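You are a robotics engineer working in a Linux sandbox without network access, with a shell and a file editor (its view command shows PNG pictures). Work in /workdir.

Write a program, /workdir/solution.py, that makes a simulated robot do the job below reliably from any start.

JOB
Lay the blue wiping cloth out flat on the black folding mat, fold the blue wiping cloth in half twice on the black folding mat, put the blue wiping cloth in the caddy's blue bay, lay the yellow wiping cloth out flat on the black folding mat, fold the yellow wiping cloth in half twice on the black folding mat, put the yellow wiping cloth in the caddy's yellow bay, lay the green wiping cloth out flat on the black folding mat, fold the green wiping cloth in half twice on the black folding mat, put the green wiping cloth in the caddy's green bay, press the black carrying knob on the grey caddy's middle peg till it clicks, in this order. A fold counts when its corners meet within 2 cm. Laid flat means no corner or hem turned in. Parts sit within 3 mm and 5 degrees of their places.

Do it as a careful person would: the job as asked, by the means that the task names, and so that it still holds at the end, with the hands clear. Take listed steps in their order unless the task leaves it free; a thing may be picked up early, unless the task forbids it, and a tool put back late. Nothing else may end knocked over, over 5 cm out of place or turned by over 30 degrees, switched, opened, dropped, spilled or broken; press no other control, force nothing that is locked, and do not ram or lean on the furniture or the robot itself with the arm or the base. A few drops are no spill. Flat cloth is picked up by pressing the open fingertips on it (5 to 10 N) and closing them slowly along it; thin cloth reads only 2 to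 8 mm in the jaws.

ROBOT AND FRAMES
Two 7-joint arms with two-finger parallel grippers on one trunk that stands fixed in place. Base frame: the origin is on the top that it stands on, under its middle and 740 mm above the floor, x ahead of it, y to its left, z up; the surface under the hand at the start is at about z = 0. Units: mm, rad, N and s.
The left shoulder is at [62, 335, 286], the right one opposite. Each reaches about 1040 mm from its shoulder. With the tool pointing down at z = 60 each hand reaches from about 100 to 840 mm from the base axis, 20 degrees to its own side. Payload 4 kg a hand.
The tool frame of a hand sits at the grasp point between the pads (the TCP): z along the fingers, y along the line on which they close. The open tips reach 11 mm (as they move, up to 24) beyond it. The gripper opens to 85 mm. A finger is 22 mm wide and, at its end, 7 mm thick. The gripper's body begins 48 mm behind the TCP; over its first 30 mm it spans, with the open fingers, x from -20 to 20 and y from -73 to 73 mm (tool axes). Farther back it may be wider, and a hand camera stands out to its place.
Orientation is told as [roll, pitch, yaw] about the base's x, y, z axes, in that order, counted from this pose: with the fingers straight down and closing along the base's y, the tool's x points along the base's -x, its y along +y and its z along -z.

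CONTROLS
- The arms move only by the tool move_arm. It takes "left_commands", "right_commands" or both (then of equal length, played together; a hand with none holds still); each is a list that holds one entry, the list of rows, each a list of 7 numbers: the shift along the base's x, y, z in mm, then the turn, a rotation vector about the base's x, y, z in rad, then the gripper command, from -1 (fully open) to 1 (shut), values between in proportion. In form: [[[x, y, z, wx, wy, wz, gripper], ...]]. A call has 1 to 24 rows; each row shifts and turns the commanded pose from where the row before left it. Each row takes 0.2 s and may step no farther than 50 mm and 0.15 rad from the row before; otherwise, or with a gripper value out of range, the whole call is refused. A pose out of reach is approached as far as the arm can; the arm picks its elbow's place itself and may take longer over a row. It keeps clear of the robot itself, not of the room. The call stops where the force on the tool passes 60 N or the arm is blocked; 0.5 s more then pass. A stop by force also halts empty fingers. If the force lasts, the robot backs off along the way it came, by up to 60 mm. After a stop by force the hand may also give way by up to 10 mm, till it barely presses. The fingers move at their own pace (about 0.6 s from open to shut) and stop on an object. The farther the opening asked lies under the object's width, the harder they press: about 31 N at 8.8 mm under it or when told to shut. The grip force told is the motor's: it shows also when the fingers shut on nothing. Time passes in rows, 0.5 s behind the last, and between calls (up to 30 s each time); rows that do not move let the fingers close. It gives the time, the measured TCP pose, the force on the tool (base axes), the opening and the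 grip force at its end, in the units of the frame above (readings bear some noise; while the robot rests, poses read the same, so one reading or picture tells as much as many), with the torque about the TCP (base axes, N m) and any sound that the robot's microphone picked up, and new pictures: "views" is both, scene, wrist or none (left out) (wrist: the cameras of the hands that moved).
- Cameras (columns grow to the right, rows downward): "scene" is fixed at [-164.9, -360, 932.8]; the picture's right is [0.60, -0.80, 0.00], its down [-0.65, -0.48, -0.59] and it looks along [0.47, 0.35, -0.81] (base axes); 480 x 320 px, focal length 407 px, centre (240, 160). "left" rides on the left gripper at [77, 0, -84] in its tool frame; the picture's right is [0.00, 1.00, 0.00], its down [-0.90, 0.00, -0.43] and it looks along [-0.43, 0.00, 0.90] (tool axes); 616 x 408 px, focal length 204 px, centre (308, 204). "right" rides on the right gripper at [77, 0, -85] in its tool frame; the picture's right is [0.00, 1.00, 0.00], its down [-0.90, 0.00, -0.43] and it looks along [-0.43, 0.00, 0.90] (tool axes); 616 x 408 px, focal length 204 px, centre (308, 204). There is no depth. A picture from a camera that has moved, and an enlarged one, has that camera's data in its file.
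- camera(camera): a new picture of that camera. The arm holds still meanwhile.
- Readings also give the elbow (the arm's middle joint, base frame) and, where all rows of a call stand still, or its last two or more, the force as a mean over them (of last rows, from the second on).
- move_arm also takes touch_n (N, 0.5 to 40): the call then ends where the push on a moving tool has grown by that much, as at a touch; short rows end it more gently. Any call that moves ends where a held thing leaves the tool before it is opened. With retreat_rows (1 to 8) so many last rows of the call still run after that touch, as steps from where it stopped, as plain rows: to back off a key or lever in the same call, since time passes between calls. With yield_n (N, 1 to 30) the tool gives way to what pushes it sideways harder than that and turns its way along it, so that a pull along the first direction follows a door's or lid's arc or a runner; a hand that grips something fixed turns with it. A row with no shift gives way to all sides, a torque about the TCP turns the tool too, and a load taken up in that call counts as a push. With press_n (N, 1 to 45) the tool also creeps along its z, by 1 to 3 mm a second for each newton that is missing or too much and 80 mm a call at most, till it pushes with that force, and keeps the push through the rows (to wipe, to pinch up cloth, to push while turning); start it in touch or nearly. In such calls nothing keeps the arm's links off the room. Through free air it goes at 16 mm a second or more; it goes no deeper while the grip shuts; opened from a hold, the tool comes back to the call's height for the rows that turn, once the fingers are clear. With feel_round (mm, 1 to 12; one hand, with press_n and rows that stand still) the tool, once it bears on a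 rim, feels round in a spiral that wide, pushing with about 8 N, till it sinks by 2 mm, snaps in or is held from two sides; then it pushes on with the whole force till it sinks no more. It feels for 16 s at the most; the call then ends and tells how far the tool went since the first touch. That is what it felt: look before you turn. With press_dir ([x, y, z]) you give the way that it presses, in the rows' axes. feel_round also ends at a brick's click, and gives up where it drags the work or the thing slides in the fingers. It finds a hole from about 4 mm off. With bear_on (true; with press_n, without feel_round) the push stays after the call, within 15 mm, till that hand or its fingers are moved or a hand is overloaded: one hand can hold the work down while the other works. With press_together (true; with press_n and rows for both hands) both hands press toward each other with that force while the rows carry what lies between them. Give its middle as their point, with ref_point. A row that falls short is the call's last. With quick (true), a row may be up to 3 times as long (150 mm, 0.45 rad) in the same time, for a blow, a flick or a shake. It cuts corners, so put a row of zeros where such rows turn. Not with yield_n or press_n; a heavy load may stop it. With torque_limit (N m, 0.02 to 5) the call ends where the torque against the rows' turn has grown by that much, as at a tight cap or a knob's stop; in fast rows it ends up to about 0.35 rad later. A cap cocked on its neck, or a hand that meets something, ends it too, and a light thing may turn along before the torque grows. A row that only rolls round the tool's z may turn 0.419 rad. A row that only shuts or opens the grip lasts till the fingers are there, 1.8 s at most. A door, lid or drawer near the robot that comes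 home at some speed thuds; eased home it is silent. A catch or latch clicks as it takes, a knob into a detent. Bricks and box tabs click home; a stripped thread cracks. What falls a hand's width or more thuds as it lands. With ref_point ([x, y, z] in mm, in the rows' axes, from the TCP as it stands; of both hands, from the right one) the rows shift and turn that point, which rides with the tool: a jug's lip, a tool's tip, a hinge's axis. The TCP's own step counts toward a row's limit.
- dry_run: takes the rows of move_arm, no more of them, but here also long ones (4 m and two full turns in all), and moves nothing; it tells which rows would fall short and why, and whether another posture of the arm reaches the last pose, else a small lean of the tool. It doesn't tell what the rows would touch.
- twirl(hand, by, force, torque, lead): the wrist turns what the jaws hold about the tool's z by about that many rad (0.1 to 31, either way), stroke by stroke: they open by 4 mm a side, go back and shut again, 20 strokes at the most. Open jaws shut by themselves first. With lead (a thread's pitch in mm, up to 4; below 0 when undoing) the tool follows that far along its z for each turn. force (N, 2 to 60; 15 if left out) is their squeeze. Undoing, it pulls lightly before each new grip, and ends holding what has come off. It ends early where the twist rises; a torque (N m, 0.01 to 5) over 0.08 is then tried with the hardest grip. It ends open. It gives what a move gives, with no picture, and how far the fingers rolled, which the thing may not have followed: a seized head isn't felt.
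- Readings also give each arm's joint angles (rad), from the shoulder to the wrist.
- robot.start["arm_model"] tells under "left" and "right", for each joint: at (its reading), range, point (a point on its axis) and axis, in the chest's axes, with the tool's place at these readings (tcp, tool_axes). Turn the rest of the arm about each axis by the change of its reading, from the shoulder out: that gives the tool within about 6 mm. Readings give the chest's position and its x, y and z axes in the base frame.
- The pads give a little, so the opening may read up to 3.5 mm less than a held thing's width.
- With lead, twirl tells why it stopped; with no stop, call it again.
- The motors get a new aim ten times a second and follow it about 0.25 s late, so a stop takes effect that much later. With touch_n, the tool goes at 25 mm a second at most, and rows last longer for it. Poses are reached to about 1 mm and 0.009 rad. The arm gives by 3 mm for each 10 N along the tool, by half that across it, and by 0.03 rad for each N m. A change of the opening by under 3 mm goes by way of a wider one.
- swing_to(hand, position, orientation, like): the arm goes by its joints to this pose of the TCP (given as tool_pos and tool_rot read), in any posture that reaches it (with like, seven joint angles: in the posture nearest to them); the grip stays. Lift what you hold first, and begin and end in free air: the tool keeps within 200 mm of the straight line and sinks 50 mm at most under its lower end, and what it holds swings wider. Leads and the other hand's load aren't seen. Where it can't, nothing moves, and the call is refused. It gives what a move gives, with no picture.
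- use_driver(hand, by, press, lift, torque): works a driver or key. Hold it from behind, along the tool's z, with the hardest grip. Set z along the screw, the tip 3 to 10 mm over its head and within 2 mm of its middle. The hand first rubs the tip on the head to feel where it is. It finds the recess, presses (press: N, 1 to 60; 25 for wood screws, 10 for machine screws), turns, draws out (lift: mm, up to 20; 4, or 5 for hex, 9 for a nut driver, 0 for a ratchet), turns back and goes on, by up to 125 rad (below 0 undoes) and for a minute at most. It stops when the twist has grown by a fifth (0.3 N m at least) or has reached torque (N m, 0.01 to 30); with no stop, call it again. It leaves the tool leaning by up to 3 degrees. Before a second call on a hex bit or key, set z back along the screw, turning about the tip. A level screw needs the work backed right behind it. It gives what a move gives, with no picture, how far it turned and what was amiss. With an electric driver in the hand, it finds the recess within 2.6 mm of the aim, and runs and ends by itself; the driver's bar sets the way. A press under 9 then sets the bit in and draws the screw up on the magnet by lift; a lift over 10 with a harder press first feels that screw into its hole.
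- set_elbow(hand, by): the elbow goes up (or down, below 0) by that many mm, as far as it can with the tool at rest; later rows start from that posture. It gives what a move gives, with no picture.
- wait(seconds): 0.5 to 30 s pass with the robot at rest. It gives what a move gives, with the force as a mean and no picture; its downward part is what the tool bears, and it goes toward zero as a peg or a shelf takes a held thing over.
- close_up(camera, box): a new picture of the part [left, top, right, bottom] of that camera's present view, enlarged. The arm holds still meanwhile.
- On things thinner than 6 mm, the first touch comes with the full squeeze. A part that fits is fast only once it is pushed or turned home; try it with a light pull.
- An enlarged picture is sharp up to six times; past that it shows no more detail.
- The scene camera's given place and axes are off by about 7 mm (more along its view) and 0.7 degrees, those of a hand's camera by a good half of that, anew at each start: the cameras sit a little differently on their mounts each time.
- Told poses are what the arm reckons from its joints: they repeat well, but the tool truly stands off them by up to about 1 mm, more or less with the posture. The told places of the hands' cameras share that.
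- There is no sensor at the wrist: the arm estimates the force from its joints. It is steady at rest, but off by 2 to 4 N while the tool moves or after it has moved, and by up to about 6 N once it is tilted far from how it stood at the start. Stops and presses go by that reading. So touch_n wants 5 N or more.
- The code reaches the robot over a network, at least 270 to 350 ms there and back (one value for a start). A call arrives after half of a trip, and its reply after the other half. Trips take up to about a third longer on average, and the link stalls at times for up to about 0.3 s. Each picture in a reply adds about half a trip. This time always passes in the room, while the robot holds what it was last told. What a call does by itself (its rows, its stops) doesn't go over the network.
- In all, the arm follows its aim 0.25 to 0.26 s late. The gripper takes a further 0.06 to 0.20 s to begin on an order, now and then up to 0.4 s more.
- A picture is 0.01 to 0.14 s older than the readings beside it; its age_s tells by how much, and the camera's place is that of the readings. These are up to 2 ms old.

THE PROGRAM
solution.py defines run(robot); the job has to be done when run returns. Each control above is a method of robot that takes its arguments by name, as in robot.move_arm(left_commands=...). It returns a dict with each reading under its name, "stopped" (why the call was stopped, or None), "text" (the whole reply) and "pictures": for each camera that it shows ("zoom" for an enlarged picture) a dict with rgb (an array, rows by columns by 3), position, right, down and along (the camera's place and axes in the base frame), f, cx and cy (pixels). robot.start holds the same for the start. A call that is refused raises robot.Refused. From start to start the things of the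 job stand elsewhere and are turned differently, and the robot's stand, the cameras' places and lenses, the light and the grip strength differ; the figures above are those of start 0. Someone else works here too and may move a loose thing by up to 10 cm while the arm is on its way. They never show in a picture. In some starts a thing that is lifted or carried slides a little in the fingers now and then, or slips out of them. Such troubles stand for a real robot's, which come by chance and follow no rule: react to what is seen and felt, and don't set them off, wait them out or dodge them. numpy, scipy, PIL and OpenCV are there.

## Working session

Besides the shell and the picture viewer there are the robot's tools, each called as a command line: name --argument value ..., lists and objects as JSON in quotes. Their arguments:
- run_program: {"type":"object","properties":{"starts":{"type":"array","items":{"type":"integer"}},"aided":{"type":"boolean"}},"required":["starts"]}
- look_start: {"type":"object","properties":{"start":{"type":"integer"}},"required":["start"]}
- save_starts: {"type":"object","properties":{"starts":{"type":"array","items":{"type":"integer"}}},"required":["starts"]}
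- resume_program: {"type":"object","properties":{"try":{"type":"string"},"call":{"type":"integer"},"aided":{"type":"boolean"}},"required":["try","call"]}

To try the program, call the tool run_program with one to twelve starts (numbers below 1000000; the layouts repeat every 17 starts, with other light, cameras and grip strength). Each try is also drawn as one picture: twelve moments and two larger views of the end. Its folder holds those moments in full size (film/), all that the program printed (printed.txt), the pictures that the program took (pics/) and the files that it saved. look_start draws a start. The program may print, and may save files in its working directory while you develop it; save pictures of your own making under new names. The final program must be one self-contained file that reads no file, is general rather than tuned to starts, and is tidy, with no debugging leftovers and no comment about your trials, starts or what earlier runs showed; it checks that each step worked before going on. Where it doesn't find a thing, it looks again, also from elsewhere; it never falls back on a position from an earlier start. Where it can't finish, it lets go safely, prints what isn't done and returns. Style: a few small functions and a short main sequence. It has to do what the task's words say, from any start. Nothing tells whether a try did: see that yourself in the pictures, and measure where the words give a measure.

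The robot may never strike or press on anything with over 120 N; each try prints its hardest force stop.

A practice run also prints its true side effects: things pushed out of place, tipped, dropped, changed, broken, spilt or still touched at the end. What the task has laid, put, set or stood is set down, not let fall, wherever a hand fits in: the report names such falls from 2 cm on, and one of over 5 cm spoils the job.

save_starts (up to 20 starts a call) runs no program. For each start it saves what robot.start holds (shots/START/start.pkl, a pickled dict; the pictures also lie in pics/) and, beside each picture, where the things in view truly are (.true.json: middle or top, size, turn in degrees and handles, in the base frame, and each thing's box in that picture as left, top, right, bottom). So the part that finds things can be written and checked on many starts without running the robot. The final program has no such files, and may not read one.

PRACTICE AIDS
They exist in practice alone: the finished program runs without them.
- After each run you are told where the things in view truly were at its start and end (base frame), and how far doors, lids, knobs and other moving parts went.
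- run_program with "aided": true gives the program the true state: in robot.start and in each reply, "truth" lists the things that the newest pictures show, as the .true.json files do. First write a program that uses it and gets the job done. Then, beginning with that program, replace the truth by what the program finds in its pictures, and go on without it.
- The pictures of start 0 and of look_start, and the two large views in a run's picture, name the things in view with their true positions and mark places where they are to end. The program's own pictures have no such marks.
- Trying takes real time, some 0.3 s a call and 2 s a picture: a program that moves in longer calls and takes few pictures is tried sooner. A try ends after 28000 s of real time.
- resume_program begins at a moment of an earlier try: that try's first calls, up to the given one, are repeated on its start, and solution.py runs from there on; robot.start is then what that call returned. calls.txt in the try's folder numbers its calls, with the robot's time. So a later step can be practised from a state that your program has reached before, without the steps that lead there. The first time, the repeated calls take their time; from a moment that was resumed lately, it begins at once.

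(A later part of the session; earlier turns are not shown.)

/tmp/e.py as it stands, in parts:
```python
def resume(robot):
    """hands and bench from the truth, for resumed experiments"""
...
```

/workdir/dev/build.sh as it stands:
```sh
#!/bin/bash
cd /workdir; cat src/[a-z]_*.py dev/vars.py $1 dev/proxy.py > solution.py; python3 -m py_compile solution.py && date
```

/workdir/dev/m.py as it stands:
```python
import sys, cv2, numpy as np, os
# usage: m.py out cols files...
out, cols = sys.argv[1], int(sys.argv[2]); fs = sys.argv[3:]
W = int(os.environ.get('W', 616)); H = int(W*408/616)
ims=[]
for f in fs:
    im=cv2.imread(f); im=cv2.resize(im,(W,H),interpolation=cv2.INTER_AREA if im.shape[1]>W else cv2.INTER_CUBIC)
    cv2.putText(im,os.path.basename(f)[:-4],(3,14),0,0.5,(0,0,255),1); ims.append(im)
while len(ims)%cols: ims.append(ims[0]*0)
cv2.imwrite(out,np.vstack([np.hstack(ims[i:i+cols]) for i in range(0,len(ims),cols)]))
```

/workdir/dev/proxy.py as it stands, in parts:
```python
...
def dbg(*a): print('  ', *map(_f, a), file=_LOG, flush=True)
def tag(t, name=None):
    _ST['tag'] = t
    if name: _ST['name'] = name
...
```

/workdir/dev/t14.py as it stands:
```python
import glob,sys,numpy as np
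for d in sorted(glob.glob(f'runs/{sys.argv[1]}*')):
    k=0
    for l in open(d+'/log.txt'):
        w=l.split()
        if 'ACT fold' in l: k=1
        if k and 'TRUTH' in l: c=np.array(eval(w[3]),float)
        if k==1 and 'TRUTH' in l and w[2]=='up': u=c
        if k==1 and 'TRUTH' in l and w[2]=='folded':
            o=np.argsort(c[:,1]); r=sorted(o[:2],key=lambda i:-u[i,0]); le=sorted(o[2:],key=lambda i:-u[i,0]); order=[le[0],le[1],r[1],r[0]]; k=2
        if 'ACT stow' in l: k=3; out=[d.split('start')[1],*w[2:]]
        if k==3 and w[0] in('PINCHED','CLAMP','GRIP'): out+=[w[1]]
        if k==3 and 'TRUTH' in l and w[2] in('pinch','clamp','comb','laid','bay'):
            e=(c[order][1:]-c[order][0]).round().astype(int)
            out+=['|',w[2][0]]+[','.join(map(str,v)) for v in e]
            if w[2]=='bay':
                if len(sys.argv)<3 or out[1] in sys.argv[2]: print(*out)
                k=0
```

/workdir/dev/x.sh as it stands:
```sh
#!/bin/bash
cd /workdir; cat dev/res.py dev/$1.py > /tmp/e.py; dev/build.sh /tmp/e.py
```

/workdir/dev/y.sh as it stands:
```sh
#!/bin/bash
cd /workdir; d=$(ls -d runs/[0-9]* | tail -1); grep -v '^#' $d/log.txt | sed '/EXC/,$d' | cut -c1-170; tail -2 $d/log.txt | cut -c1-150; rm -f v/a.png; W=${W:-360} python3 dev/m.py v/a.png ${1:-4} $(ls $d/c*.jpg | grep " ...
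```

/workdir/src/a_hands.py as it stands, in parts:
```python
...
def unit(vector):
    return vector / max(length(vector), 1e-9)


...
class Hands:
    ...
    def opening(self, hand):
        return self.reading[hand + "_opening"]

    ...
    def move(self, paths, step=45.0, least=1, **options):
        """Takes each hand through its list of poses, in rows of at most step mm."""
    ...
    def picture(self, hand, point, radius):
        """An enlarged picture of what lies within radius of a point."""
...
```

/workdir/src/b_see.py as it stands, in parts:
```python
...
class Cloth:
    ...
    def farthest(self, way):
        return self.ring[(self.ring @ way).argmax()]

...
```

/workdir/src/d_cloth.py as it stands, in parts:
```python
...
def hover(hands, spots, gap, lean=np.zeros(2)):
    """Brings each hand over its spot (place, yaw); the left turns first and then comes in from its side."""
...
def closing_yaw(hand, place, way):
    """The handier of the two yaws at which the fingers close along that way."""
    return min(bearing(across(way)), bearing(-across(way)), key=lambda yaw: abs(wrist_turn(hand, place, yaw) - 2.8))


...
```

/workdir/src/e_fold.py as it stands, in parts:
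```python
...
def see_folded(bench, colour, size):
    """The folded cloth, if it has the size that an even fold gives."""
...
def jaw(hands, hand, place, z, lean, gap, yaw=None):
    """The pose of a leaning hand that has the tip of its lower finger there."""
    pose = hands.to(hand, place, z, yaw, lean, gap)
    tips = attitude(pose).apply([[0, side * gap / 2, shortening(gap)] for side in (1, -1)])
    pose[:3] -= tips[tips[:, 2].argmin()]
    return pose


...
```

run_program --starts '[23,7,33,31,6,9,25,28,18,13,14,2]' --aided true

```text
start 23: the program ran to its end; ended at 353 s after 121 calls; force stops 0; side effects: none; picture: runs/085_start23/film.png
truly, at the start (base frame, mm): blue wiping cloth middle [374.0, -57.0, 20.0], its own corners [[415.0, 31.0, 3.0], [406.0, -72.0, 3.0], [375.0, -175.0, 3.0], [318.0, -11.0, 22.0]], 32% lying open; black folding mat top [360.0, -95.0, 2.0], turned -90.0 degrees; caddy's blue bay top [278.0, 165.0, 4.0], turned -90.0 degrees; yellow wiping cloth middle [275.0, -389.0, 15.0], its own corners [[225.0, -398.0, 25.0], [237.0, -458.0, 1.0], [407.0, -368.0, 4.0], [226.0, -275.0, 5.0]], 43% lying open; caddy's yellow bay top [278.0, 330.0, 4.0], turned -90.0 degrees; green wiping cloth middle [492.0, -421.0, 14.0], its own corners [[391.0, -338.0, 1.0], [535.0, -395.0, 1.0], [592.0, -435.0, 1.0], [520.0, -530.0, 7.0]], 40% lying open; caddy's green bay top [443.0, 165.0, 4.0], turned -90.0 degrees; black carrying knob middle [474.0, 357.0, 29.0], turned -14.0 degrees; grey caddy middle [360.0, 248.0, 27.0], turned -90.0 degrees; glove box middle [670.0, 140.0, 30.0], turned -93.0 degrees; swab box middle [670.0, -70.0, 23.0], turned -91.0 degrees; hand paste tin middle [670.0, -260.0, 30.0], turned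 -90.0 degrees; hairnet box middle [670.0, -460.0, 35.0], turned -87.0 degrees
truly, at the end (base frame, mm): blue wiping cloth middle [276.0, 181.0, 7.0], its own corners [[219.0, 236.0, 5.0], [226.0, 232.0, 27.0], [220.0, 242.0, 11.0], [220.0, 239.0, 9.0]], 26% lying open; caddy's blue bay top [278.0, 165.0, 4.0], turned -90.0 degrees; yellow wiping cloth middle [275.0, -389.0, 15.0], its own corners [[225.0, -398.0, 25.0], [237.0, -458.0, 1.0], [407.0, -368.0, 4.0], [226.0, -275.0, 5.0]], 43% lying open; caddy's yellow bay top [278.0, 330.0, 4.0], turned -90.0 degrees; green wiping cloth middle [492.0, -421.0, 14.0], its own corners [[391.0, -338.0, 1.0], [535.0, -395.0, 1.0], [592.0, -435.0, 1.0], [520.0, -530.0, 7.0]], 40% lying open; caddy's green bay top [443.0, 165.0, 4.0], turned -90.0 degrees; black carrying knob middle [474.0, 357.0, 29.0], turned -14.0 degrees; hairnet box middle [670.0, -460.0, 35.0], turned -87.0 degrees; grey caddy middle [360.0, 248.0, 27.0], turned -90.0 degrees; hand paste tin middle [670.0, -260.0, 30.0], turned -90.0 degrees; glove box middle [670.0, 140.0, 30.0], turned -93.0 degrees

start 7: the program ran to its end; ended at 337 s after 114 calls; force stops 0; side effects: none; picture: runs/085_start7/film.png
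truly, at the start (base frame, mm): blue wiping cloth middle [342.0, -68.0, 16.0], its own corners [[394.0, 14.0, 3.0], [400.0, -107.0, 4.0], [337.0, -195.0, 3.0], [310.0, -10.0, 3.0]], 41% lying open; black folding mat top [360.0, -95.0, 2.0], turned -90.0 degrees; caddy's blue bay top [278.0, 166.0, 4.0], turned -90.0 degrees; yellow wiping cloth middle [242.0, -366.0, 15.0], its own corners [[189.0, -378.0, 14.0], [237.0, -451.0, 1.0], [284.0, -270.0, 1.0], [160.0, -277.0, 1.0]], 39% lying open; caddy's yellow bay top [278.0, 331.0, 4.0], turned -90.0 degrees; green wiping cloth middle [507.0, -389.0, 16.0], its own corners [[386.0, -335.0, 3.0], [544.0, -330.0, 1.0], [587.0, -367.0, 1.0], [547.0, -503.0, 7.0]], 39% lying open; caddy's green bay top [443.0, 166.0, 4.0], turned -90.0 degrees; black carrying knob middle [475.0, 313.0, 29.0], turned -21.0 degrees; glove box middle [670.0, 140.0, 30.0], turned -93.0 degrees; swab box middle [670.0, -70.0, 23.0], turned -91.0 degrees; grey caddy middle [360.0, 248.0, 27.0], turned -90.0 degrees; hand paste tin middle [670.0, -260.0, 30.0], turned -90.0 degrees
truly, at the end (base frame, mm): blue wiping cloth middle [285.0, 196.0, 27.0], its own corners [[251.0, 245.0, 20.0], [227.0, 232.0, 16.0], [293.0, 216.0, 5.0], [290.0, 206.0, 5.0]], 22% lying open; caddy's blue bay top [278.0, 166.0, 4.0], turned -90.0 degrees; yellow wiping cloth middle [242.0, -366.0, 15.0], its own corners [[189.0, -378.0, 14.0], [237.0, -451.0, 1.0], [284.0, -270.0, 1.0], [160.0, -277.0, 1.0]], 39% lying open; caddy's yellow bay top [278.0, 331.0, 4.0], turned -90.0 degrees; green wiping cloth middle [507.0, -389.0, 16.0], its own corners [[386.0, -335.0, 3.0], [544.0, -330.0, 1.0], [587.0, -367.0, 1.0], [547.0, -503.0, 7.0]], 39% lying open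; caddy's green bay top [443.0, 166.0, 4.0], turned -90.0 degrees; black carrying knob middle [475.0, 313.0, 29.0], turned -21.0 degrees; hairnet box middle [670.0, -460.0, 35.0], turned -87.0 degrees; grey caddy middle [360.0, 248.0, 27.0], turned -90.0 degrees; hand paste tin middle [670.0, -260.0, 30.0], turned -90.0 degrees

start 33: the program ran to its end; ended at 417 s after 148 calls; force stops 0; side effects: none; picture: runs/085_start33/film.png
truly, at the start (base frame, mm): blue wiping cloth middle [382.0, -69.0, 17.0], its own corners [[461.0, -6.0, 3.0], [442.0, -111.0, 3.0], [359.0, -199.0, 3.0], [341.0, -18.0, 3.0]], 43% lying open; black folding mat top [360.0, -95.0, 2.0], turned -90.0 degrees; caddy's blue bay top [278.0, 165.0, 4.0], turned -90.0 degrees; yellow wiping cloth middle [256.0, -346.0, 16.0], its own corners [[209.0, -352.0, 18.0], [220.0, -447.0, 1.0], [360.0, -290.0, 1.0], [189.0, -246.0, 3.0]], 41% lying open; caddy's yellow bay top [278.0, 330.0, 4.0], turned -90.0 degrees; green wiping cloth middle [494.0, -443.0, 16.0], its own corners [[365.0, -417.0, 2.0], [513.0, -388.0, 1.0], [582.0, -390.0, 1.0], [530.0, -519.0, 1.0]], 38% lying open; caddy's green bay top [443.0, 165.0, 4.0], turned -90.0 degrees; black carrying knob middle [377.0, 332.0, 29.0], turned 37.0 degrees; grey caddy middle [360.0, 248.0, 27.0], turned -90.0 degrees; glove box middle [670.0, 140.0, 30.0], turned -93.0 degrees; swab box middle [670.0, -70.0, 23.0], turned -91.0 degrees; hand paste tin middle [670.0, -260.0, 30.0], turned -90.0 degrees; hairnet box middle [670.0, -460.0, 35.0], turned -87.0 degrees
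truly, at the end (base frame, mm): blue wiping cloth middle [279.0, 185.0, 7.0], its own corners [[222.0, 242.0, 14.0], [228.0, 245.0, 16.0], [226.0, 245.0, 15.0], [226.0, 245.0, 10.0]], 27% lying open; caddy's blue bay top [278.0, 165.0, 4.0], turned -90.0 degrees; yellow wiping cloth middle [256.0, -346.0, 16.0], its own corners [[209.0, -352.0, 18.0], [220.0, -447.0, 1.0], [362.0, -294.0, 1.0], [189.0, -246.0, 3.0]], 41% lying open; caddy's yellow bay top [278.0, 330.0, 4.0], turned -90.0 degrees; green wiping cloth middle [494.0, -443.0, 16.0], its own corners [[365.0, -417.0, 2.0], [513.0, -388.0, 1.0], [582.0, -390.0, 1.0], [530.0, -519.0, 1.0]], 38% lying open; caddy's green bay top [443.0, 165.0, 4.0], turned -90.0 degrees; black carrying knob middle [377.0, 332.0, 29.0], turned 37.0 degrees; hairnet box middle [670.0, -460.0, 35.0], turned -87.0 degrees; grey caddy middle [360.0, 248.0, 27.0], turned -90.0 degrees; hand paste tin middle [670.0, -260.0, 30.0], turned -90.0 degrees; glove box middle [670.0, 140.0, 30.0], turned -93.0 degrees

start 31: the program ran to its end; ended at 362 s after 120 calls; force stops 0; side effects: none; picture: runs/085_start31/film.png
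truly, at the start (base frame, mm): blue wiping cloth middle [319.0, -78.0, 17.0], its own corners [[386.0, 1.0, 3.0], [354.0, -95.0, 3.0], [305.0, -214.0, 31.0], [276.0, -33.0, 3.0]], 40% lying open; black folding mat top [310.0, -95.0, 2.0], turned -90.0 degrees; caddy's blue bay top [228.0, 165.0, 4.0], turned -90.0 degrees; yellow wiping cloth middle [195.0, -398.0, 15.0], its own corners [[142.0, -400.0, 20.0], [166.0, -466.0, 1.0], [321.0, -356.0, 1.0], [161.0, -288.0, 2.0]], 39% lying open; caddy's yellow bay top [228.0, 330.0, 4.0], turned -90.0 degrees; green wiping cloth middle [449.0, -397.0, 16.0], its own corners [[330.0, -329.0, 1.0], [484.0, -328.0, 1.0], [545.0, -393.0, 1.0], [457.0, -519.0, 7.0]], 41% lying open; caddy's green bay top [393.0, 165.0, 4.0], turned -90.0 degrees; black carrying knob middle [490.0, 304.0, 26.0], turned -108.0 degrees; swab box middle [620.0, -70.0, 23.0], turned -91.0 degrees; glove box middle [620.0, 140.0, 30.0], turned -93.0 degrees; hairnet box middle [620.0, -460.0, 35.0], turned -87.0 degrees; hand paste tin middle [620.0, -260.0, 30.0], turned -90.0 degrees; grey caddy middle [310.0, 248.0, 27.0], turned -90.0 degrees
truly, at the end (base frame, mm): blue wiping cloth middle [233.0, 168.0, 25.0], its own corners [[198.0, 218.0, 7.0], [216.0, 225.0, 6.0], [240.0, 231.0, 7.0], [240.0, 225.0, 5.0]], 13% lying open; black folding mat top [310.0, -95.0, 2.0], turned -90.0 degrees; caddy's blue bay top [228.0, 165.0, 4.0], turned -90.0 degrees; yellow wiping cloth middle [195.0, -398.0, 15.0], its own corners [[142.0, -400.0, 20.0], [166.0, -466.0, 1.0], [321.0, -356.0, 1.0], [161.0, -288.0, 2.0]], 39% lying open; caddy's yellow bay top [228.0, 330.0, 4.0], turned -90.0 degrees; green wiping cloth middle [449.0, -397.0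, 16.0], its own corners [[330.0, -329.0, 1.0], [484.0, -328.0, 1.0], [545.0, -393.0, 1.0], [457.0, -519.0, 7.0]], 41% lying open; caddy's green bay top [393.0, 165.0, 4.0], turned -90.0 degrees; black carrying knob middle [490.0, 304.0, 26.0], turned -108.0 degrees; hairnet box middle [620.0, -460.0, 35.0], turned -87.0 degrees; hand paste tin middle [620.0, -260.0, 30.0], turned -90.0 degrees; grey caddy middle [310.0, 248.0, 27.0], turned -90.0 degrees; swab box middle [620.0, -70.0, 23.0], turned -91.0 degrees; glove box middle [620.0, 140.0, 30.0], turned -93.0 degrees

start 6: the program ran to its end; ended at 347 s after 118 calls; force stops 0; side effects: none; picture: runs/085_start6/film.png
truly, at the start (base frame, mm): blue wiping cloth middle [374.0, -57.0, 20.0], its own corners [[415.0, 31.0, 3.0], [406.0, -72.0, 3.0], [375.0, -175.0, 3.0], [318.0, -11.0, 22.0]], 32% lying open; black folding mat top [360.0, -95.0, 2.0], turned -90.0 degrees; caddy's blue bay top [278.0, 165.0, 4.0], turned -90.0 degrees; yellow wiping cloth middle [275.0, -389.0, 15.0], its own corners [[225.0, -398.0, 25.0], [237.0, -458.0, 1.0], [407.0, -368.0, 4.0], [226.0, -275.0, 5.0]], 43% lying open; caddy's yellow bay top [278.0, 330.0, 4.0], turned -90.0 degrees; green wiping cloth middle [492.0, -421.0, 14.0], its own corners [[391.0, -338.0, 1.0], [535.0, -395.0, 1.0], [592.0, -435.0, 1.0], [520.0, -530.0, 7.0]], 40% lying open; caddy's green bay top [443.0, 165.0, 4.0], turned -90.0 degrees; black carrying knob middle [474.0, 357.0, 29.0], turned -14.0 degrees; grey caddy middle [360.0, 248.0, 27.0], turned -90.0 degrees; glove box middle [670.0, 140.0, 30.0], turned -93.0 degrees; hand paste tin middle [670.0, -260.0, 30.0], turned -90.0 degrees; hairnet box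 middle [670.0, -460.0, 35.0], turned -87.0 degrees; swab box middle [670.0, -70.0, 23.0], turned -91.0 degrees
truly, at the end (base frame, mm): blue wiping cloth middle [271.0, 159.0, 26.0], its own corners [[235.0, 125.0, 5.0], [246.0, 213.0, 16.0], [236.0, 222.0, 13.0], [255.0, 207.0, 5.0]], 17% lying open; black folding mat top [360.0, -95.0, 2.0], turned -90.0 degrees; caddy's blue bay top [278.0, 165.0, 4.0], turned -90.0 degrees; yellow wiping cloth middle [275.0, -389.0, 15.0], its own corners [[225.0, -398.0, 25.0], [237.0, -458.0, 1.0], [407.0, -368.0, 4.0], [226.0, -275.0, 5.0]], 43% lying open; caddy's yellow bay top [278.0, 330.0, 4.0], turned -90.0 degrees; green wiping cloth middle [492.0, -421.0, 14.0], its own corners [[391.0, -338.0, 1.0], [535.0, -395.0, 1.0], [592.0, -435.0, 1.0], [520.0, -530.0, 7.0]], 40% lying open; caddy's green bay top [443.0, 165.0, 4.0], turned -90.0 degrees; black carrying knob middle [474.0, 357.0, 29.0], turned -14.0 degrees; hairnet box middle [670.0, -460.0, 35.0], turned -87.0 degrees; grey caddy middle [360.0, 248.0, 27.0], turned -90.0 degrees; hand paste tin middle [670.0, -260.0, 30.0], turned -90.0 degrees

start 9: the program ran to its end; ended at 405 s after 139 calls; force stops 0; side effects: none; picture: runs/085_start9/film.png
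truly, at the start (base frame, mm): blue wiping cloth middle [348.0, -61.0, 18.0], its own corners [[416.0, 16.0, 3.0], [400.0, -90.0, 3.0], [339.0, -179.0, 9.0], [314.0, -16.0, 3.0]], 39% lying open; black folding mat top [360.0, -95.0, 2.0], turned -90.0 degrees; caddy's blue bay top [278.0, 165.0, 4.0], turned -90.0 degrees; yellow wiping cloth middle [266.0, -385.0, 14.0], its own corners [[183.0, -419.0, 16.0], [220.0, -466.0, 1.0], [388.0, -343.0, 1.0], [211.0, -273.0, 1.0]], 42% lying open; caddy's yellow bay top [278.0, 330.0, 4.0], turned -90.0 degrees; green wiping cloth middle [461.0, -359.0, 18.0], its own corners [[383.0, -287.0, 31.0], [505.0, -300.0, 1.0], [546.0, -341.0, 1.0], [501.0, -475.0, 5.0]], 34% lying open; caddy's green bay top [443.0, 165.0, 4.0], turned -90.0 degrees; black carrying knob middle [424.0, 351.0, 29.0], turned 86.0 degrees; hand paste tin middle [670.0, -260.0, 30.0], turned -90.0 degrees; grey caddy middle [360.0, 248.0, 27.0], turned -90.0 degrees; glove box middle [670.0, 140.0, 30.0], turned -93.0 degrees; hairnet box middle [670.0, -460.0, 35.0], turned -87.0 degrees; swab box middle [670.0, -70.0, 23.0], turned -91.0 degrees
truly, at the end (base frame, mm): blue wiping cloth middle [277.0, 161.0, 7.0], its own corners [[332.0, 220.0, 16.0], [333.0, 217.0, 16.0], [337.0, 214.0, 13.0], [329.0, 215.0, 9.0]], 26% lying open; black folding mat top [360.0, -95.0, 2.0], turned -90.0 degrees; caddy's blue bay top [278.0, 165.0, 4.0], turned -90.0 degrees; yellow wiping cloth middle [266.0, -385.0, 14.0], its own corners [[183.0, -419.0, 16.0], [220.0, -466.0, 1.0], [388.0, -343.0, 1.0], [211.0, -273.0, 1.0]], 42% lying open; caddy's yellow bay top [278.0, 330.0, 4.0], turned -90.0 degrees; green wiping cloth middle [461.0, -359.0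, 18.0], its own corners [[383.0, -287.0, 31.0], [505.0, -300.0, 1.0], [546.0, -341.0, 1.0], [501.0, -475.0, 5.0]], 34% lying open; caddy's green bay top [443.0, 165.0, 4.0], turned -90.0 degrees; black carrying knob middle [424.0, 351.0, 29.0], turned 86.0 degrees; hairnet box middle [670.0, -460.0, 35.0], turned -87.0 degrees; grey caddy middle [360.0, 248.0, 27.0], turned -90.0 degrees; hand paste tin middle [670.0, -260.0, 30.0], turned -90.0 degrees; glove box middle [670.0, 140.0, 30.0], turned -93.0 degrees

start 25: the program ran to its end; ended at 350 s after 119 calls; force stops 0; side effects: none; picture: runs/085_start25/film.png
truly, at the start (base frame, mm): blue wiping cloth middle [361.0, -55.0, 16.0], its own corners [[411.0, 36.0, 3.0], [421.0, -78.0, 3.0], [356.0, -182.0, 3.0], [312.0, -21.0, 3.0]], 44% lying open; black folding mat top [360.0, -95.0, 2.0], turned -90.0 degrees; caddy's blue bay top [278.0, 165.0, 4.0], turned -90.0 degrees; yellow wiping cloth middle [262.0, -342.0, 20.0], its own corners [[208.0, -341.0, 13.0], [224.0, -433.0, 9.0], [354.0, -282.0, 1.0], [231.0, -246.0, 1.0]], 35% lying open; caddy's yellow bay top [278.0, 330.0, 4.0], turned -90.0 degrees; green wiping cloth middle [489.0, -428.0, 15.0], its own corners [[395.0, -331.0, 2.0], [531.0, -386.0, 1.0], [581.0, -450.0, 1.0], [477.0, -552.0, 5.0]], 41% lying open; caddy's green bay top [443.0, 165.0, 4.0], turned -90.0 degrees; black carrying knob middle [510.0, 385.0, 29.0], turned -56.0 degrees; hairnet box middle [670.0, -460.0, 35.0], turned -87.0 degrees; glove box middle [670.0, 140.0, 30.0], turned -93.0 degrees; grey caddy middle [360.0, 248.0, 27.0], turned -90.0 degrees; hand paste tin middle [670.0, -260.0, 30.0], turned -90.0 degrees; swab box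 middle [670.0, -70.0, 23.0], turned -91.0 degrees
truly, at the end (base frame, mm): blue wiping cloth middle [357.0, -80.0, 4.0], its own corners [[476.0, 21.0, 15.0], [470.0, -200.0, 6.0], [231.0, -201.0, 3.0], [242.0, 40.0, 8.0]], 98% lying open; black folding mat top [360.0, -95.0, 2.0], turned -90.0 degrees; caddy's blue bay top [278.0, 165.0, 4.0], turned -90.0 degrees; yellow wiping cloth middle [262.0, -342.0, 20.0], its own corners [[208.0, -341.0, 13.0], [224.0, -433.0, 9.0], [354.0, -282.0, 1.0], [231.0, -246.0, 1.0]], 35% lying open; caddy's yellow bay top [278.0, 330.0, 4.0], turned -90.0 degrees; green wiping cloth middle [489.0, -428.0, 15.0], its own corners [[395.0, -331.0, 2.0], [531.0, -386.0, 1.0], [581.0, -450.0, 1.0], [477.0, -552.0, 5.0]], 41% lying open; caddy's green bay top [443.0, 165.0, 4.0], turned -90.0 degrees; black carrying knob middle [510.0, 385.0, 29.0], turned -56.0 degrees; grey caddy middle [360.0, 248.0, 27.0], turned -90.0 degrees; glove box middle [670.0, 140.0, 30.0], turned -93.0 degrees; swab box middle [670.0, -70.0, 23.0], turned -91.0 degrees

start 28: the program ran to its end; ended at 355 s after 123 calls; force stops 0; side effects: none; picture: runs/085_start28/film.png
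truly, at the start (base frame, mm): blue wiping cloth middle [344.0, -61.0, 17.0], its own corners [[392.0, 33.0, 3.0], [395.0, -99.0, 4.0], [367.0, -183.0, 7.0], [296.0, -14.0, 3.0]], 40% lying open; black folding mat top [360.0, -95.0, 2.0], turned -90.0 degrees; caddy's blue bay top [278.0, 165.0, 4.0], turned -90.0 degrees; yellow wiping cloth middle [272.0, -370.0, 14.0], its own corners [[187.0, -371.0, 1.0], [208.0, -444.0, 1.0], [371.0, -325.0, 1.0], [228.0, -249.0, 5.0]], 46% lying open; caddy's yellow bay top [278.0, 330.0, 4.0], turned -90.0 degrees; green wiping cloth middle [501.0, -436.0, 15.0], its own corners [[388.0, -363.0, 1.0], [531.0, -388.0, 1.0], [592.0, -434.0, 1.0], [510.0, -556.0, 7.0]], 39% lying open; caddy's green bay top [443.0, 165.0, 4.0], turned -90.0 degrees; black carrying knob middle [423.0, 280.0, 29.0], turned -14.0 degrees; glove box middle [670.0, 140.0, 30.0], turned -93.0 degrees; grey caddy middle [360.0, 248.0, 27.0], turned -90.0 degrees; swab box middle [670.0, -70.0, 23.0], turned -91.0 degrees; hand paste tin middle [670.0, -260.0, 30.0], turned -90.0 degrees; hairnet box middle [670.0, -460.0, 35.0], turned -87.0 degrees
truly, at the end (base frame, mm): blue wiping cloth middle [282.0, 164.0, 7.0], its own corners [[339.0, 219.0, 5.0], [335.0, 220.0, 5.0], [343.0, 216.0, 19.0], [346.0, 220.0, 6.0]], 26% lying open; black folding mat top [360.0, -95.0, 2.0], turned -90.0 degrees; caddy's blue bay top [278.0, 165.0, 4.0], turned -90.0 degrees; yellow wiping cloth middle [272.0, -370.0, 14.0], its own corners [[187.0, -371.0, 1.0], [208.0, -444.0, 1.0], [371.0, -325.0, 1.0], [228.0, -249.0, 5.0]], 46% lying open; caddy's yellow bay top [278.0, 330.0, 4.0], turned -90.0 degrees; green wiping cloth middle [501.0, -436.0, 15.0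], its own corners [[388.0, -363.0, 1.0], [531.0, -388.0, 1.0], [592.0, -434.0, 1.0], [510.0, -556.0, 7.0]], 39% lying open; caddy's green bay top [443.0, 165.0, 4.0], turned -90.0 degrees; black carrying knob middle [423.0, 280.0, 29.0], turned -14.0 degrees; hairnet box middle [670.0, -460.0, 35.0], turned -87.0 degrees; grey caddy middle [360.0, 248.0, 27.0], turned -90.0 degrees; hand paste tin middle [670.0, -260.0, 30.0], turned -90.0 degrees; glove box middle [670.0, 140.0, 30.0], turned -93.0 degrees

start 18: the program ran to its end; ended at 373 s after 130 calls; force stops 0; side effects: none; picture: runs/085_start18/film.png
truly, at the start (base frame, mm): blue wiping cloth middle [320.0, -89.0, 16.0], its own corners [[371.0, 7.0, 3.0], [373.0, -112.0, 3.0], [341.0, -197.0, 3.0], [272.0, -44.0, 3.0]], 39% lying open; black folding mat top [360.0, -95.0, 2.0], turned -90.0 degrees; caddy's blue bay top [278.0, 166.0, 4.0], turned -90.0 degrees; yellow wiping cloth middle [267.0, -334.0, 15.0], its own corners [[207.0, -348.0, 19.0], [225.0, -423.0, 1.0], [404.0, -294.0, 3.0], [228.0, -214.0, 5.0]], 47% lying open; caddy's yellow bay top [278.0, 331.0, 4.0], turned -90.0 degrees; green wiping cloth middle [525.0, -372.0, 15.0], its own corners [[413.0, -299.0, 1.0], [555.0, -318.0, 1.0], [620.0, -348.0, 1.0], [540.0, -496.0, 4.0]], 41% lying open; caddy's green bay top [443.0, 166.0, 4.0], turned -90.0 degrees; black carrying knob middle [480.0, 316.0, 29.0], turned -41.0 degrees; glove box middle [670.0, 140.0, 30.0], turned -93.0 degrees; swab box middle [670.0, -70.0, 23.0], turned -91.0 degrees; grey caddy middle [360.0, 248.0, 27.0], turned -90.0 degrees; hand paste tin middle [670.0, -260.0, 30.0], turned -90.0 degrees
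truly, at the end (base frame, mm): blue wiping cloth middle [276.0, 183.0, 10.0], its own corners [[246.0, 237.0, 5.0], [216.0, 221.0, 5.0], [221.0, 244.0, 7.0], [244.0, 242.0, 5.0]], 25% lying open; black folding mat top [360.0, -95.0, 2.0], turned -90.0 degrees; caddy's blue bay top [277.0, 166.0, 4.0], turned -90.0 degrees; yellow wiping cloth middle [267.0, -332.0, 14.0], its own corners [[207.0, -349.0, 18.0], [227.0, -421.0, 2.0], [406.0, -288.0, 3.0], [227.0, -214.0, 6.0]], 48% lying open; caddy's yellow bay top [277.0, 331.0, 4.0], turned -90.0 degrees; green wiping cloth middle [525.0, -372.0, 15.0], its own corners [[413.0, -299.0, 1.0], [555.0, -318.0, 1.0], [620.0, -348.0, 1.0], [540.0, -496.0, 4.0]], 41% lying open; caddy's green bay top [442.0, 166.0, 4.0], turned -90.0 degrees; black carrying knob middle [480.0, 316.0, 29.0], turned -41.0 degrees; hairnet box middle [670.0, -460.0, 35.0], turned -87.0 degrees; grey caddy middle [360.0, 248.0, 27.0], turned -90.0 degrees; hand paste tin middle [670.0, -260.0, 30.0], turned -90.0 degrees; glove box middle [670.0, 140.0, 30.0], turned -93.0 degrees

start 13: the program ran to its end; ended at 346 s after 114 calls; force stops 0; side effects: none; picture: runs/085_start13/film.png
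truly, at the start (base frame, mm): blue wiping cloth middle [366.0, -52.0, 18.0], its own corners [[398.0, 32.0, 3.0], [431.0, -91.0, 3.0], [403.0, -107.0, 13.0], [326.0, -14.0, 3.0]], 33% lying open; black folding mat top [360.0, -95.0, 2.0], turned -90.0 degrees; caddy's blue bay top [278.0, 165.0, 4.0], turned -90.0 degrees; yellow wiping cloth middle [261.0, -361.0, 15.0], its own corners [[202.0, -364.0, 15.0], [218.0, -454.0, 1.0], [342.0, -287.0, 1.0], [216.0, -246.0, 4.0]], 41% lying open; caddy's yellow bay top [278.0, 330.0, 4.0], turned -90.0 degrees; green wiping cloth middle [476.0, -349.0, 14.0], its own corners [[403.0, -265.0, 5.0], [513.0, -309.0, 1.0], [572.0, -333.0, 1.0], [498.0, -465.0, 6.0]], 37% lying open; caddy's green bay top [443.0, 165.0, 4.0], turned -90.0 degrees; black carrying knob middle [493.0, 373.0, 29.0], turned -53.0 degrees; hairnet box middle [670.0, -460.0, 35.0], turned -87.0 degrees; hand paste tin middle [670.0, -260.0, 30.0], turned -90.0 degrees; grey caddy middle [360.0, 248.0, 27.0], turned -90.0 degrees; swab box middle [670.0, -70.0, 23.0], turned -91.0 degrees; glove box middle [670.0, 140.0, 30.0], turned -93.0 degrees
truly, at the end (base frame, mm): blue wiping cloth middle [278.0, 189.0, 12.0], its own corners [[211.0, 245.0, 10.0], [240.0, 245.0, 10.0], [214.0, 237.0, 11.0], [211.0, 243.0, 15.0]], 26% lying open; black folding mat top [360.0, -95.0, 2.0], turned -90.0 degrees; caddy's blue bay top [278.0, 165.0, 4.0], turned -90.0 degrees; yellow wiping cloth middle [261.0, -361.0, 15.0], its own corners [[202.0, -364.0, 15.0], [218.0, -454.0, 1.0], [342.0, -287.0, 1.0], [215.0, -247.0, 4.0]], 41% lying open; caddy's yellow bay top [278.0, 330.0, 4.0], turned -90.0 degrees; green wiping cloth middle [476.0, -349.0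, 14.0], its own corners [[403.0, -265.0, 5.0], [513.0, -309.0, 1.0], [572.0, -333.0, 1.0], [498.0, -466.0, 6.0]], 37% lying open; caddy's green bay top [443.0, 165.0, 4.0], turned -90.0 degrees; black carrying knob middle [493.0, 373.0, 29.0], turned -53.0 degrees; hairnet box middle [670.0, -460.0, 35.0], turned -87.0 degrees; grey caddy middle [360.0, 248.0, 27.0], turned -90.0 degrees; hand paste tin middle [670.0, -260.0, 30.0], turned -90.0 degrees; glove box middle [670.0, 140.0, 30.0], turned -93.0 degrees

start 14: the program ran to its end; ended at 352 s after 118 calls; force stops 0; side effects: none; picture: runs/085_start14/film.png
truly, at the start (base frame, mm): blue wiping cloth middle [319.0, -78.0, 17.0], its own corners [[386.0, 1.0, 3.0], [354.0, -95.0, 3.0], [305.0, -214.0, 31.0], [276.0, -33.0, 3.0]], 40% lying open; black folding mat top [310.0, -95.0, 2.0], turned -90.0 degrees; yellow wiping cloth middle [195.0, -398.0, 15.0], its own corners [[142.0, -400.0, 20.0], [166.0, -466.0, 1.0], [321.0, -356.0, 1.0], [161.0, -288.0, 2.0]], 39% lying open; green wiping cloth middle [449.0, -397.0, 16.0], its own corners [[330.0, -329.0, 1.0], [484.0, -328.0, 1.0], [545.0, -393.0, 1.0], [457.0, -519.0, 7.0]], 41% lying open; caddy's green bay top [393.0, 165.0, 4.0], turned -90.0 degrees; black carrying knob middle [490.0, 304.0, 26.0], turned -108.0 degrees; hairnet box middle [620.0, -460.0, 35.0], turned -87.0 degrees; glove box middle [620.0, 140.0, 30.0], turned -93.0 degrees; hand paste tin middle [620.0, -260.0, 30.0], turned -90.0 degrees; grey caddy middle [310.0, 248.0, 27.0], turned -90.0 degrees; swab box middle [620.0, -70.0, 23.0], turned -91.0 degrees
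truly, at the end (base frame, mm): blue wiping cloth middle [233.0, 171.0, 26.0], its own corners [[182.0, 218.0, 17.0], [179.0, 219.0, 16.0], [202.0, 229.0, 5.0], [212.0, 222.0, 5.0]], 17% lying open; black folding mat top [310.0, -95.0, 2.0], turned -90.0 degrees; caddy's blue bay top [228.0, 165.0, 4.0], turned -90.0 degrees; yellow wiping cloth middle [195.0, -398.0, 15.0], its own corners [[142.0, -400.0, 20.0], [166.0, -466.0, 1.0], [321.0, -356.0, 1.0], [161.0, -288.0, 2.0]], 39% lying open; caddy's yellow bay top [228.0, 330.0, 4.0], turned -90.0 degrees; green wiping cloth middle [449.0, -397.0, 16.0], its own corners [[330.0, -329.0, 1.0], [484.0, -328.0, 1.0], [545.0, -393.0, 1.0], [457.0, -519.0, 7.0]], 41% lying open; caddy's green bay top [393.0, 165.0, 4.0], turned -90.0 degrees; black carrying knob middle [490.0, 304.0, 26.0], turned -108.0 degrees; hairnet box middle [620.0, -460.0, 35.0], turned -87.0 degrees; hand paste tin middle [620.0, -260.0, 30.0], turned -90.0 degrees; grey caddy middle [310.0, 248.0, 27.0], turned -90.0 degrees; swab box middle [620.0, -70.0, 23.0], turned -91.0 degrees; glove box middle [620.0, 140.0, 30.0], turned -93.0 degrees

start 2: the program ran to its end; ended at 337 s after 115 calls; force stops 0; side effects: none; picture: runs/085_start2/film.png
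truly, at the start (base frame, mm): blue wiping cloth middle [280.0, -46.0, 16.0], its own corners [[321.0, 49.0, 3.0], [348.0, -71.0, 3.0], [271.0, -175.0, 3.0], [228.0, -1.0, 3.0]], 44% lying open; black folding mat top [310.0, -95.0, 2.0], turned -90.0 degrees; caddy's blue bay top [228.0, 165.0, 4.0], turned -90.0 degrees; yellow wiping cloth middle [206.0, -341.0, 14.0], its own corners [[164.0, -367.0, 1.0], [208.0, -448.0, 1.0], [286.0, -234.0, 3.0], [117.0, -258.0, 1.0]], 42% lying open; caddy's yellow bay top [228.0, 330.0, 4.0], turned -90.0 degrees; green wiping cloth middle [438.0, -369.0, 21.0], its own corners [[358.0, -324.0, 1.0], [479.0, -340.0, 1.0], [525.0, -390.0, 1.0], [451.0, -471.0, 9.0]], 28% lying open; caddy's green bay top [393.0, 165.0, 4.0], turned -90.0 degrees; black carrying knob middle [403.0, 284.0, 29.0], turned 61.0 degrees; hairnet box middle [620.0, -460.0, 35.0], turned -87.0 degrees; hand paste tin middle [620.0, -260.0, 30.0], turned -90.0 degrees; glove box middle [620.0, 140.0, 30.0], turned -93.0 degrees; swab box middle [620.0, -70.0, 23.0], turned -91.0 degrees; grey caddy middle [310.0, 248.0, 27.0], turned -90.0 degrees
truly, at the end (base frame, mm): blue wiping cloth middle [344.0, -79.0, 5.0], its own corners [[221.0, 37.0, 3.0], [451.0, 23.0, 16.0], [457.0, -172.0, 3.0], [238.0, -191.0, 4.0]], 85% lying open; black folding mat top [310.0, -95.0, 2.0], turned -90.0 degrees; caddy's blue bay top [228.0, 165.0, 4.0], turned -90.0 degrees; yellow wiping cloth middle [206.0, -341.0, 14.0], its own corners [[164.0, -367.0, 1.0], [208.0, -448.0, 1.0], [286.0, -234.0, 3.0], [117.0, -258.0, 1.0]], 42% lying open; caddy's yellow bay top [228.0, 330.0, 4.0], turned -90.0 degrees; green wiping cloth middle [438.0, -369.0, 21.0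], its own corners [[358.0, -324.0, 1.0], [479.0, -340.0, 1.0], [525.0, -390.0, 1.0], [451.0, -471.0, 9.0]], 28% lying open; caddy's green bay top [393.0, 165.0, 4.0], turned -90.0 degrees; black carrying knob middle [403.0, 284.0, 29.0], turned 61.0 degrees; grey caddy middle [310.0, 248.0, 27.0], turned -90.0 degrees; glove box middle [620.0, 140.0, 30.0], turned -93.0 degrees; swab box middle [620.0, -70.0, 23.0], turned -91.0 degrees
```

```bash
cd /workdir && python3 dev/t10.py 085; python3 dev/t14.py 085
```

```text
13 #64 b f1=27 g2.1 c2.1 [130,128] 0.90 #97 f2=30(-6,4) | E,15,28 o3.7 p=30 u=41 l=29 BAY 29/29 op0.26 z45 [124,158] 0.92 [-1,16]
14 #66 b f1=11 g2.0 c2.0 [128,129] 0.96 #99 f2=13(1,-2) | W,17,0 g0.0 FAILED a hand lost its hold or was stopped on the 
18 #80 b f1=9 g2.1 c2.1 [130,131] 0.93 #113 f2=16(-0,5) | E,15,28 o8] p=14 u=45 l=36 BAY 35/35 op0.25 z31 [124,140] 0.95 [-1,11]
23 #71 b f1=13 g1.9 c1.9 [130,131] 0.94 #104 f2=21(0,14) | E,15,20 o3.5 p=21 u=52 l=24 BAY 11/23 op0.26 z27 [125,138] 0.96 [1.05,7.76]
28 #64 b f1=13 g2.0 c2.0 [131,129] 0.95 #97 f2=18(-1,12) | W,17,0 g2.0 c2.4 c=15 u=33 l=16 BAY 11/17 op0.26 z21 [127,129] 0.95 [3.96,-3.79]
31 #66 b f1=4 g2.1 c2.1 [129,127] 0.96 #99 f2=12(2,-1) | E,15,20 o0] p=11 FAILED a hand lost its hold or was stopped on the 
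33 #98 b f1=17 g2.2 c2.2 [129,128] 0.96 #131 f2=8(1,4) | E,15,28 o3.2 p=4 u=22 l=7 BAY 6/7 op0.27 z19 [127,144] 0.93 [3,9]
6 #66 b f1=16 g2.0 c2.0 [129,130] 0.95 #99 f2=11(4,4) | W,17,0 g0.0 FAILED a hand lost its hold or was stopped on the 
7 #64 b f1=6 g1.9 c1.9 [130,127] 0.95 #97 f2=10(-0,5) | E,15,28 o11] p=12 u=98 l=69 BAY 68/69 op0.22 z62 [127,166] 0.84 [5,23]
9 #80 b f1=7 g2.1 c2.1 [129,128] 0.96 #113 f2=11(2,9) | W,17,0 g2.8 c2.4 c=9 u=18 l=9 BAY 8/9 op0.26 z16 [124,130] 0.98 [-2,-6]
13 E 15 28 [3.7] | p -30,4,0 -18,6,7 -23,7,7 | c -29,0,-2 -26,-8,-3 -29,-3,1 | l -29,0,1 -26,-9,2 -28,-2,5 | b -29,0,0 -26,-8,1 -29,-2,5
18 E 15 28 [8] | p -6,6,0 -4,9,5 -1,-5,4 | c -1,4,0 -23,4,12 -29,-16,3 | l -2,4,0 -25,6,5 -30,-19,3 | b -2,5,0 -25,7,2 -30,-16,0
23 E 15 20 [3.5] | p -7,-2,0 -6,16,1 -1,4,18 | c 2,2,9 0,2,14 9,-6,26 | l 1,3,4 1,6,6 7,-5,22 | b 1,3,4 1,6,6 7,-4,22
28 W 17 0 2.00 2.40 | c -2,2,1 -1,13,1 2,7,13 | c 4,0,1 11,1,1 7,-1,14 | l 4,-1,0 11,-1,1 7,-4,14 | b 4,-1,0 11,0,1 8,-4,14
33 E 15 28 [3.2] | p 0,0,1 2,3,2 0,1,4 | c 0,0,7 3,0,8 -4,-1,5 | l 0,0,6 2,0,6 -4,-2,3 | b 0,0,5 2,0,6 -4,-3,4
7 E 15 28 [11] | p 3,-2,-1 1,9,1 2,-3,2 | c -47,42,32 8,7,0 -61,34,16 | l -40,39,16 3,10,0 -63,25,11 | b -39,39,15 3,10,0 -63,26,11
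9 W 17 0 2.80 2.40 | c 0,2,2 2,6,6 -3,4,6 | c 7,-1,3 3,3,6 2,6,7 | l 7,-1,4 3,3,6 2,6,7 | b 8,-1,4 4,2,7 3,5,7
```

```bash
cd /workdir; grep CALIB runs/085_start6/log.txt runs/085_start14/log.txt | cut -c1-150; cat > dev/e86.py <<'E'
def run(robot):
    hands,bench=resume(robot)
    pack=see_folded(bench,'blue',(122,122)); side,along=pack.box.axes
    edge,inward=pack.farthest(side-along),unit(along-side); hand='right'
    dbg('M',edge)
    hover(hands, {hand: (edge, closing_yaw(hand, edge, inward))}, 30, 0.3 * inward)
    for ahead,z,gap in (-12, 25, 30), (-12, 3.8, 30), (3, 3.8, 26), (6,9,21), (9, 14, 16), (14, 13, 0):
        hands.move({hand: [jaw(hands, hand, edge + ahead * inward, z, 0.3 * inward, gap)]}, least=3)
        tag('z'); hands.picture(hand,np.r_[edge+8*inward,12],32); tag('')
    dbg(hands.opening(hand))
E
python3 - <<'E'
import re
l=[x for x in open('/workdir/runs/085_start6/log.txt') if 'CALIB' in x]; print(l)
E
cat src/c_look.py
```

```text
runs/085_start6/log.txt:   CALIB right [359.3, -94.0, 3.9, 1.8, 0.3]
runs/085_start6/log.txt:   CALIB left [360.2, 249.1, 3.6, 1.4, -0.4]
runs/085_start14/log.txt:   CALIB right [311.3, -94.9, 1.7, -0.2, 1.7]
runs/085_start14/log.txt:   CALIB left [310.1, 247.6, -2.1, -3.3, 5.9]
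['   CALIB right [359.3, -94.0, 3.9, 1.8, 0.3]\n', '   CALIB left [360.2, 249.1, 3.6, 1.4, -0.4]\n']


# ---------------------------------------------------------------- looking about

def look(hands, hand, centre, radius, level=0.0, height=306.0, turned=None, aside=0.0):
    """A picture from nearly straight above a place."""
    yaw = SIGN[hand] * (QUARTER * turned if turned else np.clip(SIGN[hand] * hands.aim[hand][3], 0.9, 4.75))
    hands.travel(hand, centre + heading(yaw) * (77 - 0.3 * radius) + aside * X, height, yaw)
    return hands.picture(hand, np.r_[centre, level], radius)


def search(what, places, find):
    """Looks at one place after the other till the thing is found."""
    for place in places:
        found = find(np.array(place, float))
        if found is not None:
            return found
    raise Failed(f"{what} was not found")


def around(centre, reach):
    return [centre + reach * way for way in (0, X, -X, -Y, 0.3 * Y)]


def park(hands, hand):
    """Takes an empty hand up and to its own side of the work."""
    place, shoulder = np.array([420.0, 200.0 if hand == "left" else -400.0]), SHOULDER[hand][:2]
    if hands.aim[hand][2] < 100:
        hands.move({hand: [hands.to(hand, z=110)]})
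    if length(hands.place("left") - hands.place("right")) < 190:
        hands.move({hand: [hands.to(hand, hands.place(hand) + 130 * SIGN[hand] * Y)]})
    if SIGN[hand] * (place - hands.place(hand))[1] > 1:
        yaw = hands.aim[hand][3] + bearing(place - shoulder) - bearing(hands.place(hand) - shoulder)
        hands.travel(hand, place, 200, yaw)


def calibrate(hands, hand, centre, radius, level, height, find):
    """Sees one thing from three poses, which tells how the camera sits on the hand."""
    terms, places = [], []
    for turned, aside in ((3, 0), (1, 0.35 * height), (1, -0.35 * height)):
        picture = look(hands, hand, centre, radius, level, height, turned, aside)
        found, eye = find(picture), picture["position"]
        if found is None:
            return None
        slope = (found - eye[:2]) / (eye[2] - level)
        terms.append(np.c_[np.eye(2), np.c_[np.eye(2), slope] @ attitude(hands.measured(hand)).as_matrix()])
        places.append(found)
    solution = np.linalg.lstsq(np.vstack(terms), np.concatenate(places), rcond=None)[0]
    dbg('CALIB', hand, np.round(solution, 1).tolist().__str__())  #D
    if length(solution[2:]) > 30:
        return None
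    hands.camera_error[hand] += solution[2:]
    return solution[:2]


class Bench:
    """Where the mat and the caddy stand."""

    def __init__(self, hands):
        self.hands = hands
        hands.swing("left", np.array([420.0, 220.0]), 280, QUARTER)
        hands.swing("right", np.array([400.0, -200.0]), 306, -QUARTER)
        tag('mat')  #D
        rough = search("the mat", around(np.array([340.0, -100.0]), 90), self.see_mat)
        middle = search("the mat's middle", around(rough.centre, 20), lambda place: calibrate(
            hands, "right", place, 220, 2, 306, lambda picture: getattr(find_mat(picture, place), "centre", None)))
        self.mat = search("the mat", around(middle, 20), self.see_mat)
        self.work = self.mat.centre + np.clip([360, -85] - self.mat.centre, -12, [25, 10])
        dbg('MAT', self.mat.centre, self.mat.size)  #D
        park(hands, "right")
        tag('caddy')  #D
        self.caddy = search("the caddy", around(np.array([360.0, 220.0]), 80), self.see_caddy)
        search("the peg", around(self.caddy, 10), lambda place: calibrate(
            hands, "left", place, 40, WALL, 130, lambda picture: find_peg(picture, place, 40)))

    def see_mat(self, place):
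        return find_mat(look(self.hands, "right", place, 240, turned=1), place)

    def see_caddy(self, place):
        """The caddy's middle, which lies between the two bays that are farthest apart."""
        plan = Plan(look(self.hands, "left", place, 240, turned=1), place)
        labels = [find_label(plan, colour) for colour in HUES]
        if None in labels:
            return None
        pairs = itertools.combinations([label.centre for label in labels], 2)
        middle = np.mean(max(pairs, key=lambda pair: length(pair[0] - pair[1])), axis=0)
        self.bays = {colour: label.axes @ (label.centre - middle) for colour, label in zip(HUES, labels)}
        self.axes = labels[0].axes
        return middle

    def see_bay(self, colour, places, height=306.0):
        """A bay's label, which also tells where the caddy stands by now."""
        label = search(f"the {colour} bay", places, lambda place: find_label(
            Plan(look(self.hands, "left", place, 220, height=height, turned=1), place), colour))
        self.caddy, self.axes = label.centre - self.bays[colour] @ label.axes, label.axes
        return label

    def see_knob(self):
        """The knob, found from afar and then measured from near by."""
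        def find(place):
            rough = find_knob(look(self.hands, "left", place, 230, turned=1), place, 230)
            return None if rough is None else find_knob(look(self.hands, "left", rough, 55, 51, 150, 1), rough, 55)

        park(self.hands, "right")
        return search("the knob", around(self.caddy + 40 * X, 120), find)

    def see_peg(self):
        self.caddy = search("the peg", around(self.caddy, 70), lambda place: find_peg(
            look(self.hands, "left", place, 50, WALL, 130, 1), place, 50))
        return self.caddy

    def see_cloth(self, colour, place=None, radius=200):
        """The cloth, wherever it lies outside the caddy."""
        def find(place, radius=240, again=True):
            plan = Plan(look(self.hands, "right", place, radius), place, radius + 20)
            outside = abs(plan.points - self.caddy).max(2) > 160
            rings = plan.outlines(plan.coloured(colour) & outside, 1500)
            cloth = Cloth(plan, rings[0]) if rings else None
            return find(cloth.centre, again=False) if cloth and again and not cloth.whole else cloth

        park(self.hands, "left")
        elsewhere = around(self.mat.centre - 280 * Y, 100) + around(self.mat.centre, 100)
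        return find(self.work if place is None else place, radius) or search(f"the {colour} cloth", elsewhere, find)
```

```bash
cd /workdir && echo "V['cal']=dict(right=[3.9,1.8,0.3],left=[3.6,1.4,-0.4])" >> dev/e86.py && dev/x.sh e86
```

```text
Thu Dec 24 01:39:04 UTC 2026
```

resume_program --try "085_start6" --call 99 --aided true

```text
start 6: the program ran to its end; ended at 309 s after 17 calls; force stops 0; side effects: wc blue is still touched; picture: runs/086_start6/film.png
truly, at the start (base frame, mm): blue wiping cloth middle [374.0, -57.0, 20.0], its own corners [[415.0, 31.0, 3.0], [406.0, -72.0, 3.0], [375.0, -175.0, 3.0], [318.0, -11.0, 22.0]], 32% lying open; black folding mat top [360.0, -95.0, 2.0], turned -90.0 degrees; caddy's blue bay top [278.0, 165.0, 4.0], turned -90.0 degrees; yellow wiping cloth middle [275.0, -389.0, 15.0], its own corners [[225.0, -398.0, 25.0], [237.0, -458.0, 1.0], [407.0, -368.0, 4.0], [226.0, -275.0, 5.0]], 43% lying open; caddy's yellow bay top [278.0, 330.0, 4.0], turned -90.0 degrees; green wiping cloth middle [492.0, -421.0, 14.0], its own corners [[391.0, -338.0, 1.0], [535.0, -395.0, 1.0], [592.0, -435.0, 1.0], [520.0, -530.0, 7.0]], 40% lying open; caddy's green bay top [443.0, 165.0, 4.0], turned -90.0 degrees; black carrying knob middle [474.0, 357.0, 29.0], turned -14.0 degrees; grey caddy middle [360.0, 248.0, 27.0], turned -90.0 degrees; glove box middle [670.0, 140.0, 30.0], turned -93.0 degrees; hand paste tin middle [670.0, -260.0, 30.0], turned -90.0 degrees; hairnet box middle [670.0, -460.0, 35.0], turned -87.0 degrees; swab box middle [670.0, -70.0, 23.0], turned -91.0 degrees
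truly, at the end (base frame, mm): blue wiping cloth middle [345.0, -26.0, 7.0], its own corners [[284.0, 32.0, 3.0], [297.0, 28.0, 10.0], [294.0, 32.0, 11.0], [288.0, 26.0, 14.0]], 24% lying open; black folding mat top [360.0, -95.0, 2.0], turned -90.0 degrees; caddy's blue bay top [278.0, 165.0, 4.0], turned -90.0 degrees; yellow wiping cloth middle [275.0, -389.0, 15.0], its own corners [[225.0, -398.0, 25.0], [237.0, -458.0, 1.0], [407.0, -368.0, 4.0], [226.0, -275.0, 5.0]], 43% lying open; caddy's yellow bay top [278.0, 330.0, 4.0], turned -90.0 degrees; green wiping cloth middle [492.0, -421.0, 14.0], its own corners [[391.0, -338.0, 1.0], [535.0, -395.0, 1.0], [592.0, -435.0, 1.0], [520.0, -530.0, 7.0]], 40% lying open; caddy's green bay top [443.0, 165.0, 4.0], turned -90.0 degrees; black carrying knob middle [474.0, 357.0, 29.0], turned -14.0 degrees; glove box middle [670.0, 140.0, 30.0], turned -93.0 degrees; swab box middle [670.0, -70.0, 23.0], turned -91.0 degrees; grey caddy middle [360.0, 248.0, 27.0], turned -90.0 degrees; hand paste tin middle [670.0, -260.0, 30.0], turned -90.0 degrees
```

```bash
cd /workdir && dev/y.sh 4 fold
```

```text
   FOLDED [128,130] 0.96 0.00 [341,-24] 26.56
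   TRUTH blue folded [[282,32,3],[289,32,10],[284,38,12],[283,30,11]] open 0.27 top 20 spread 8 c [340,-24,6] t 289
   M [404,-87]
   2.00
#17 [46] t=308.5 close z 
   2.00
01:48
```

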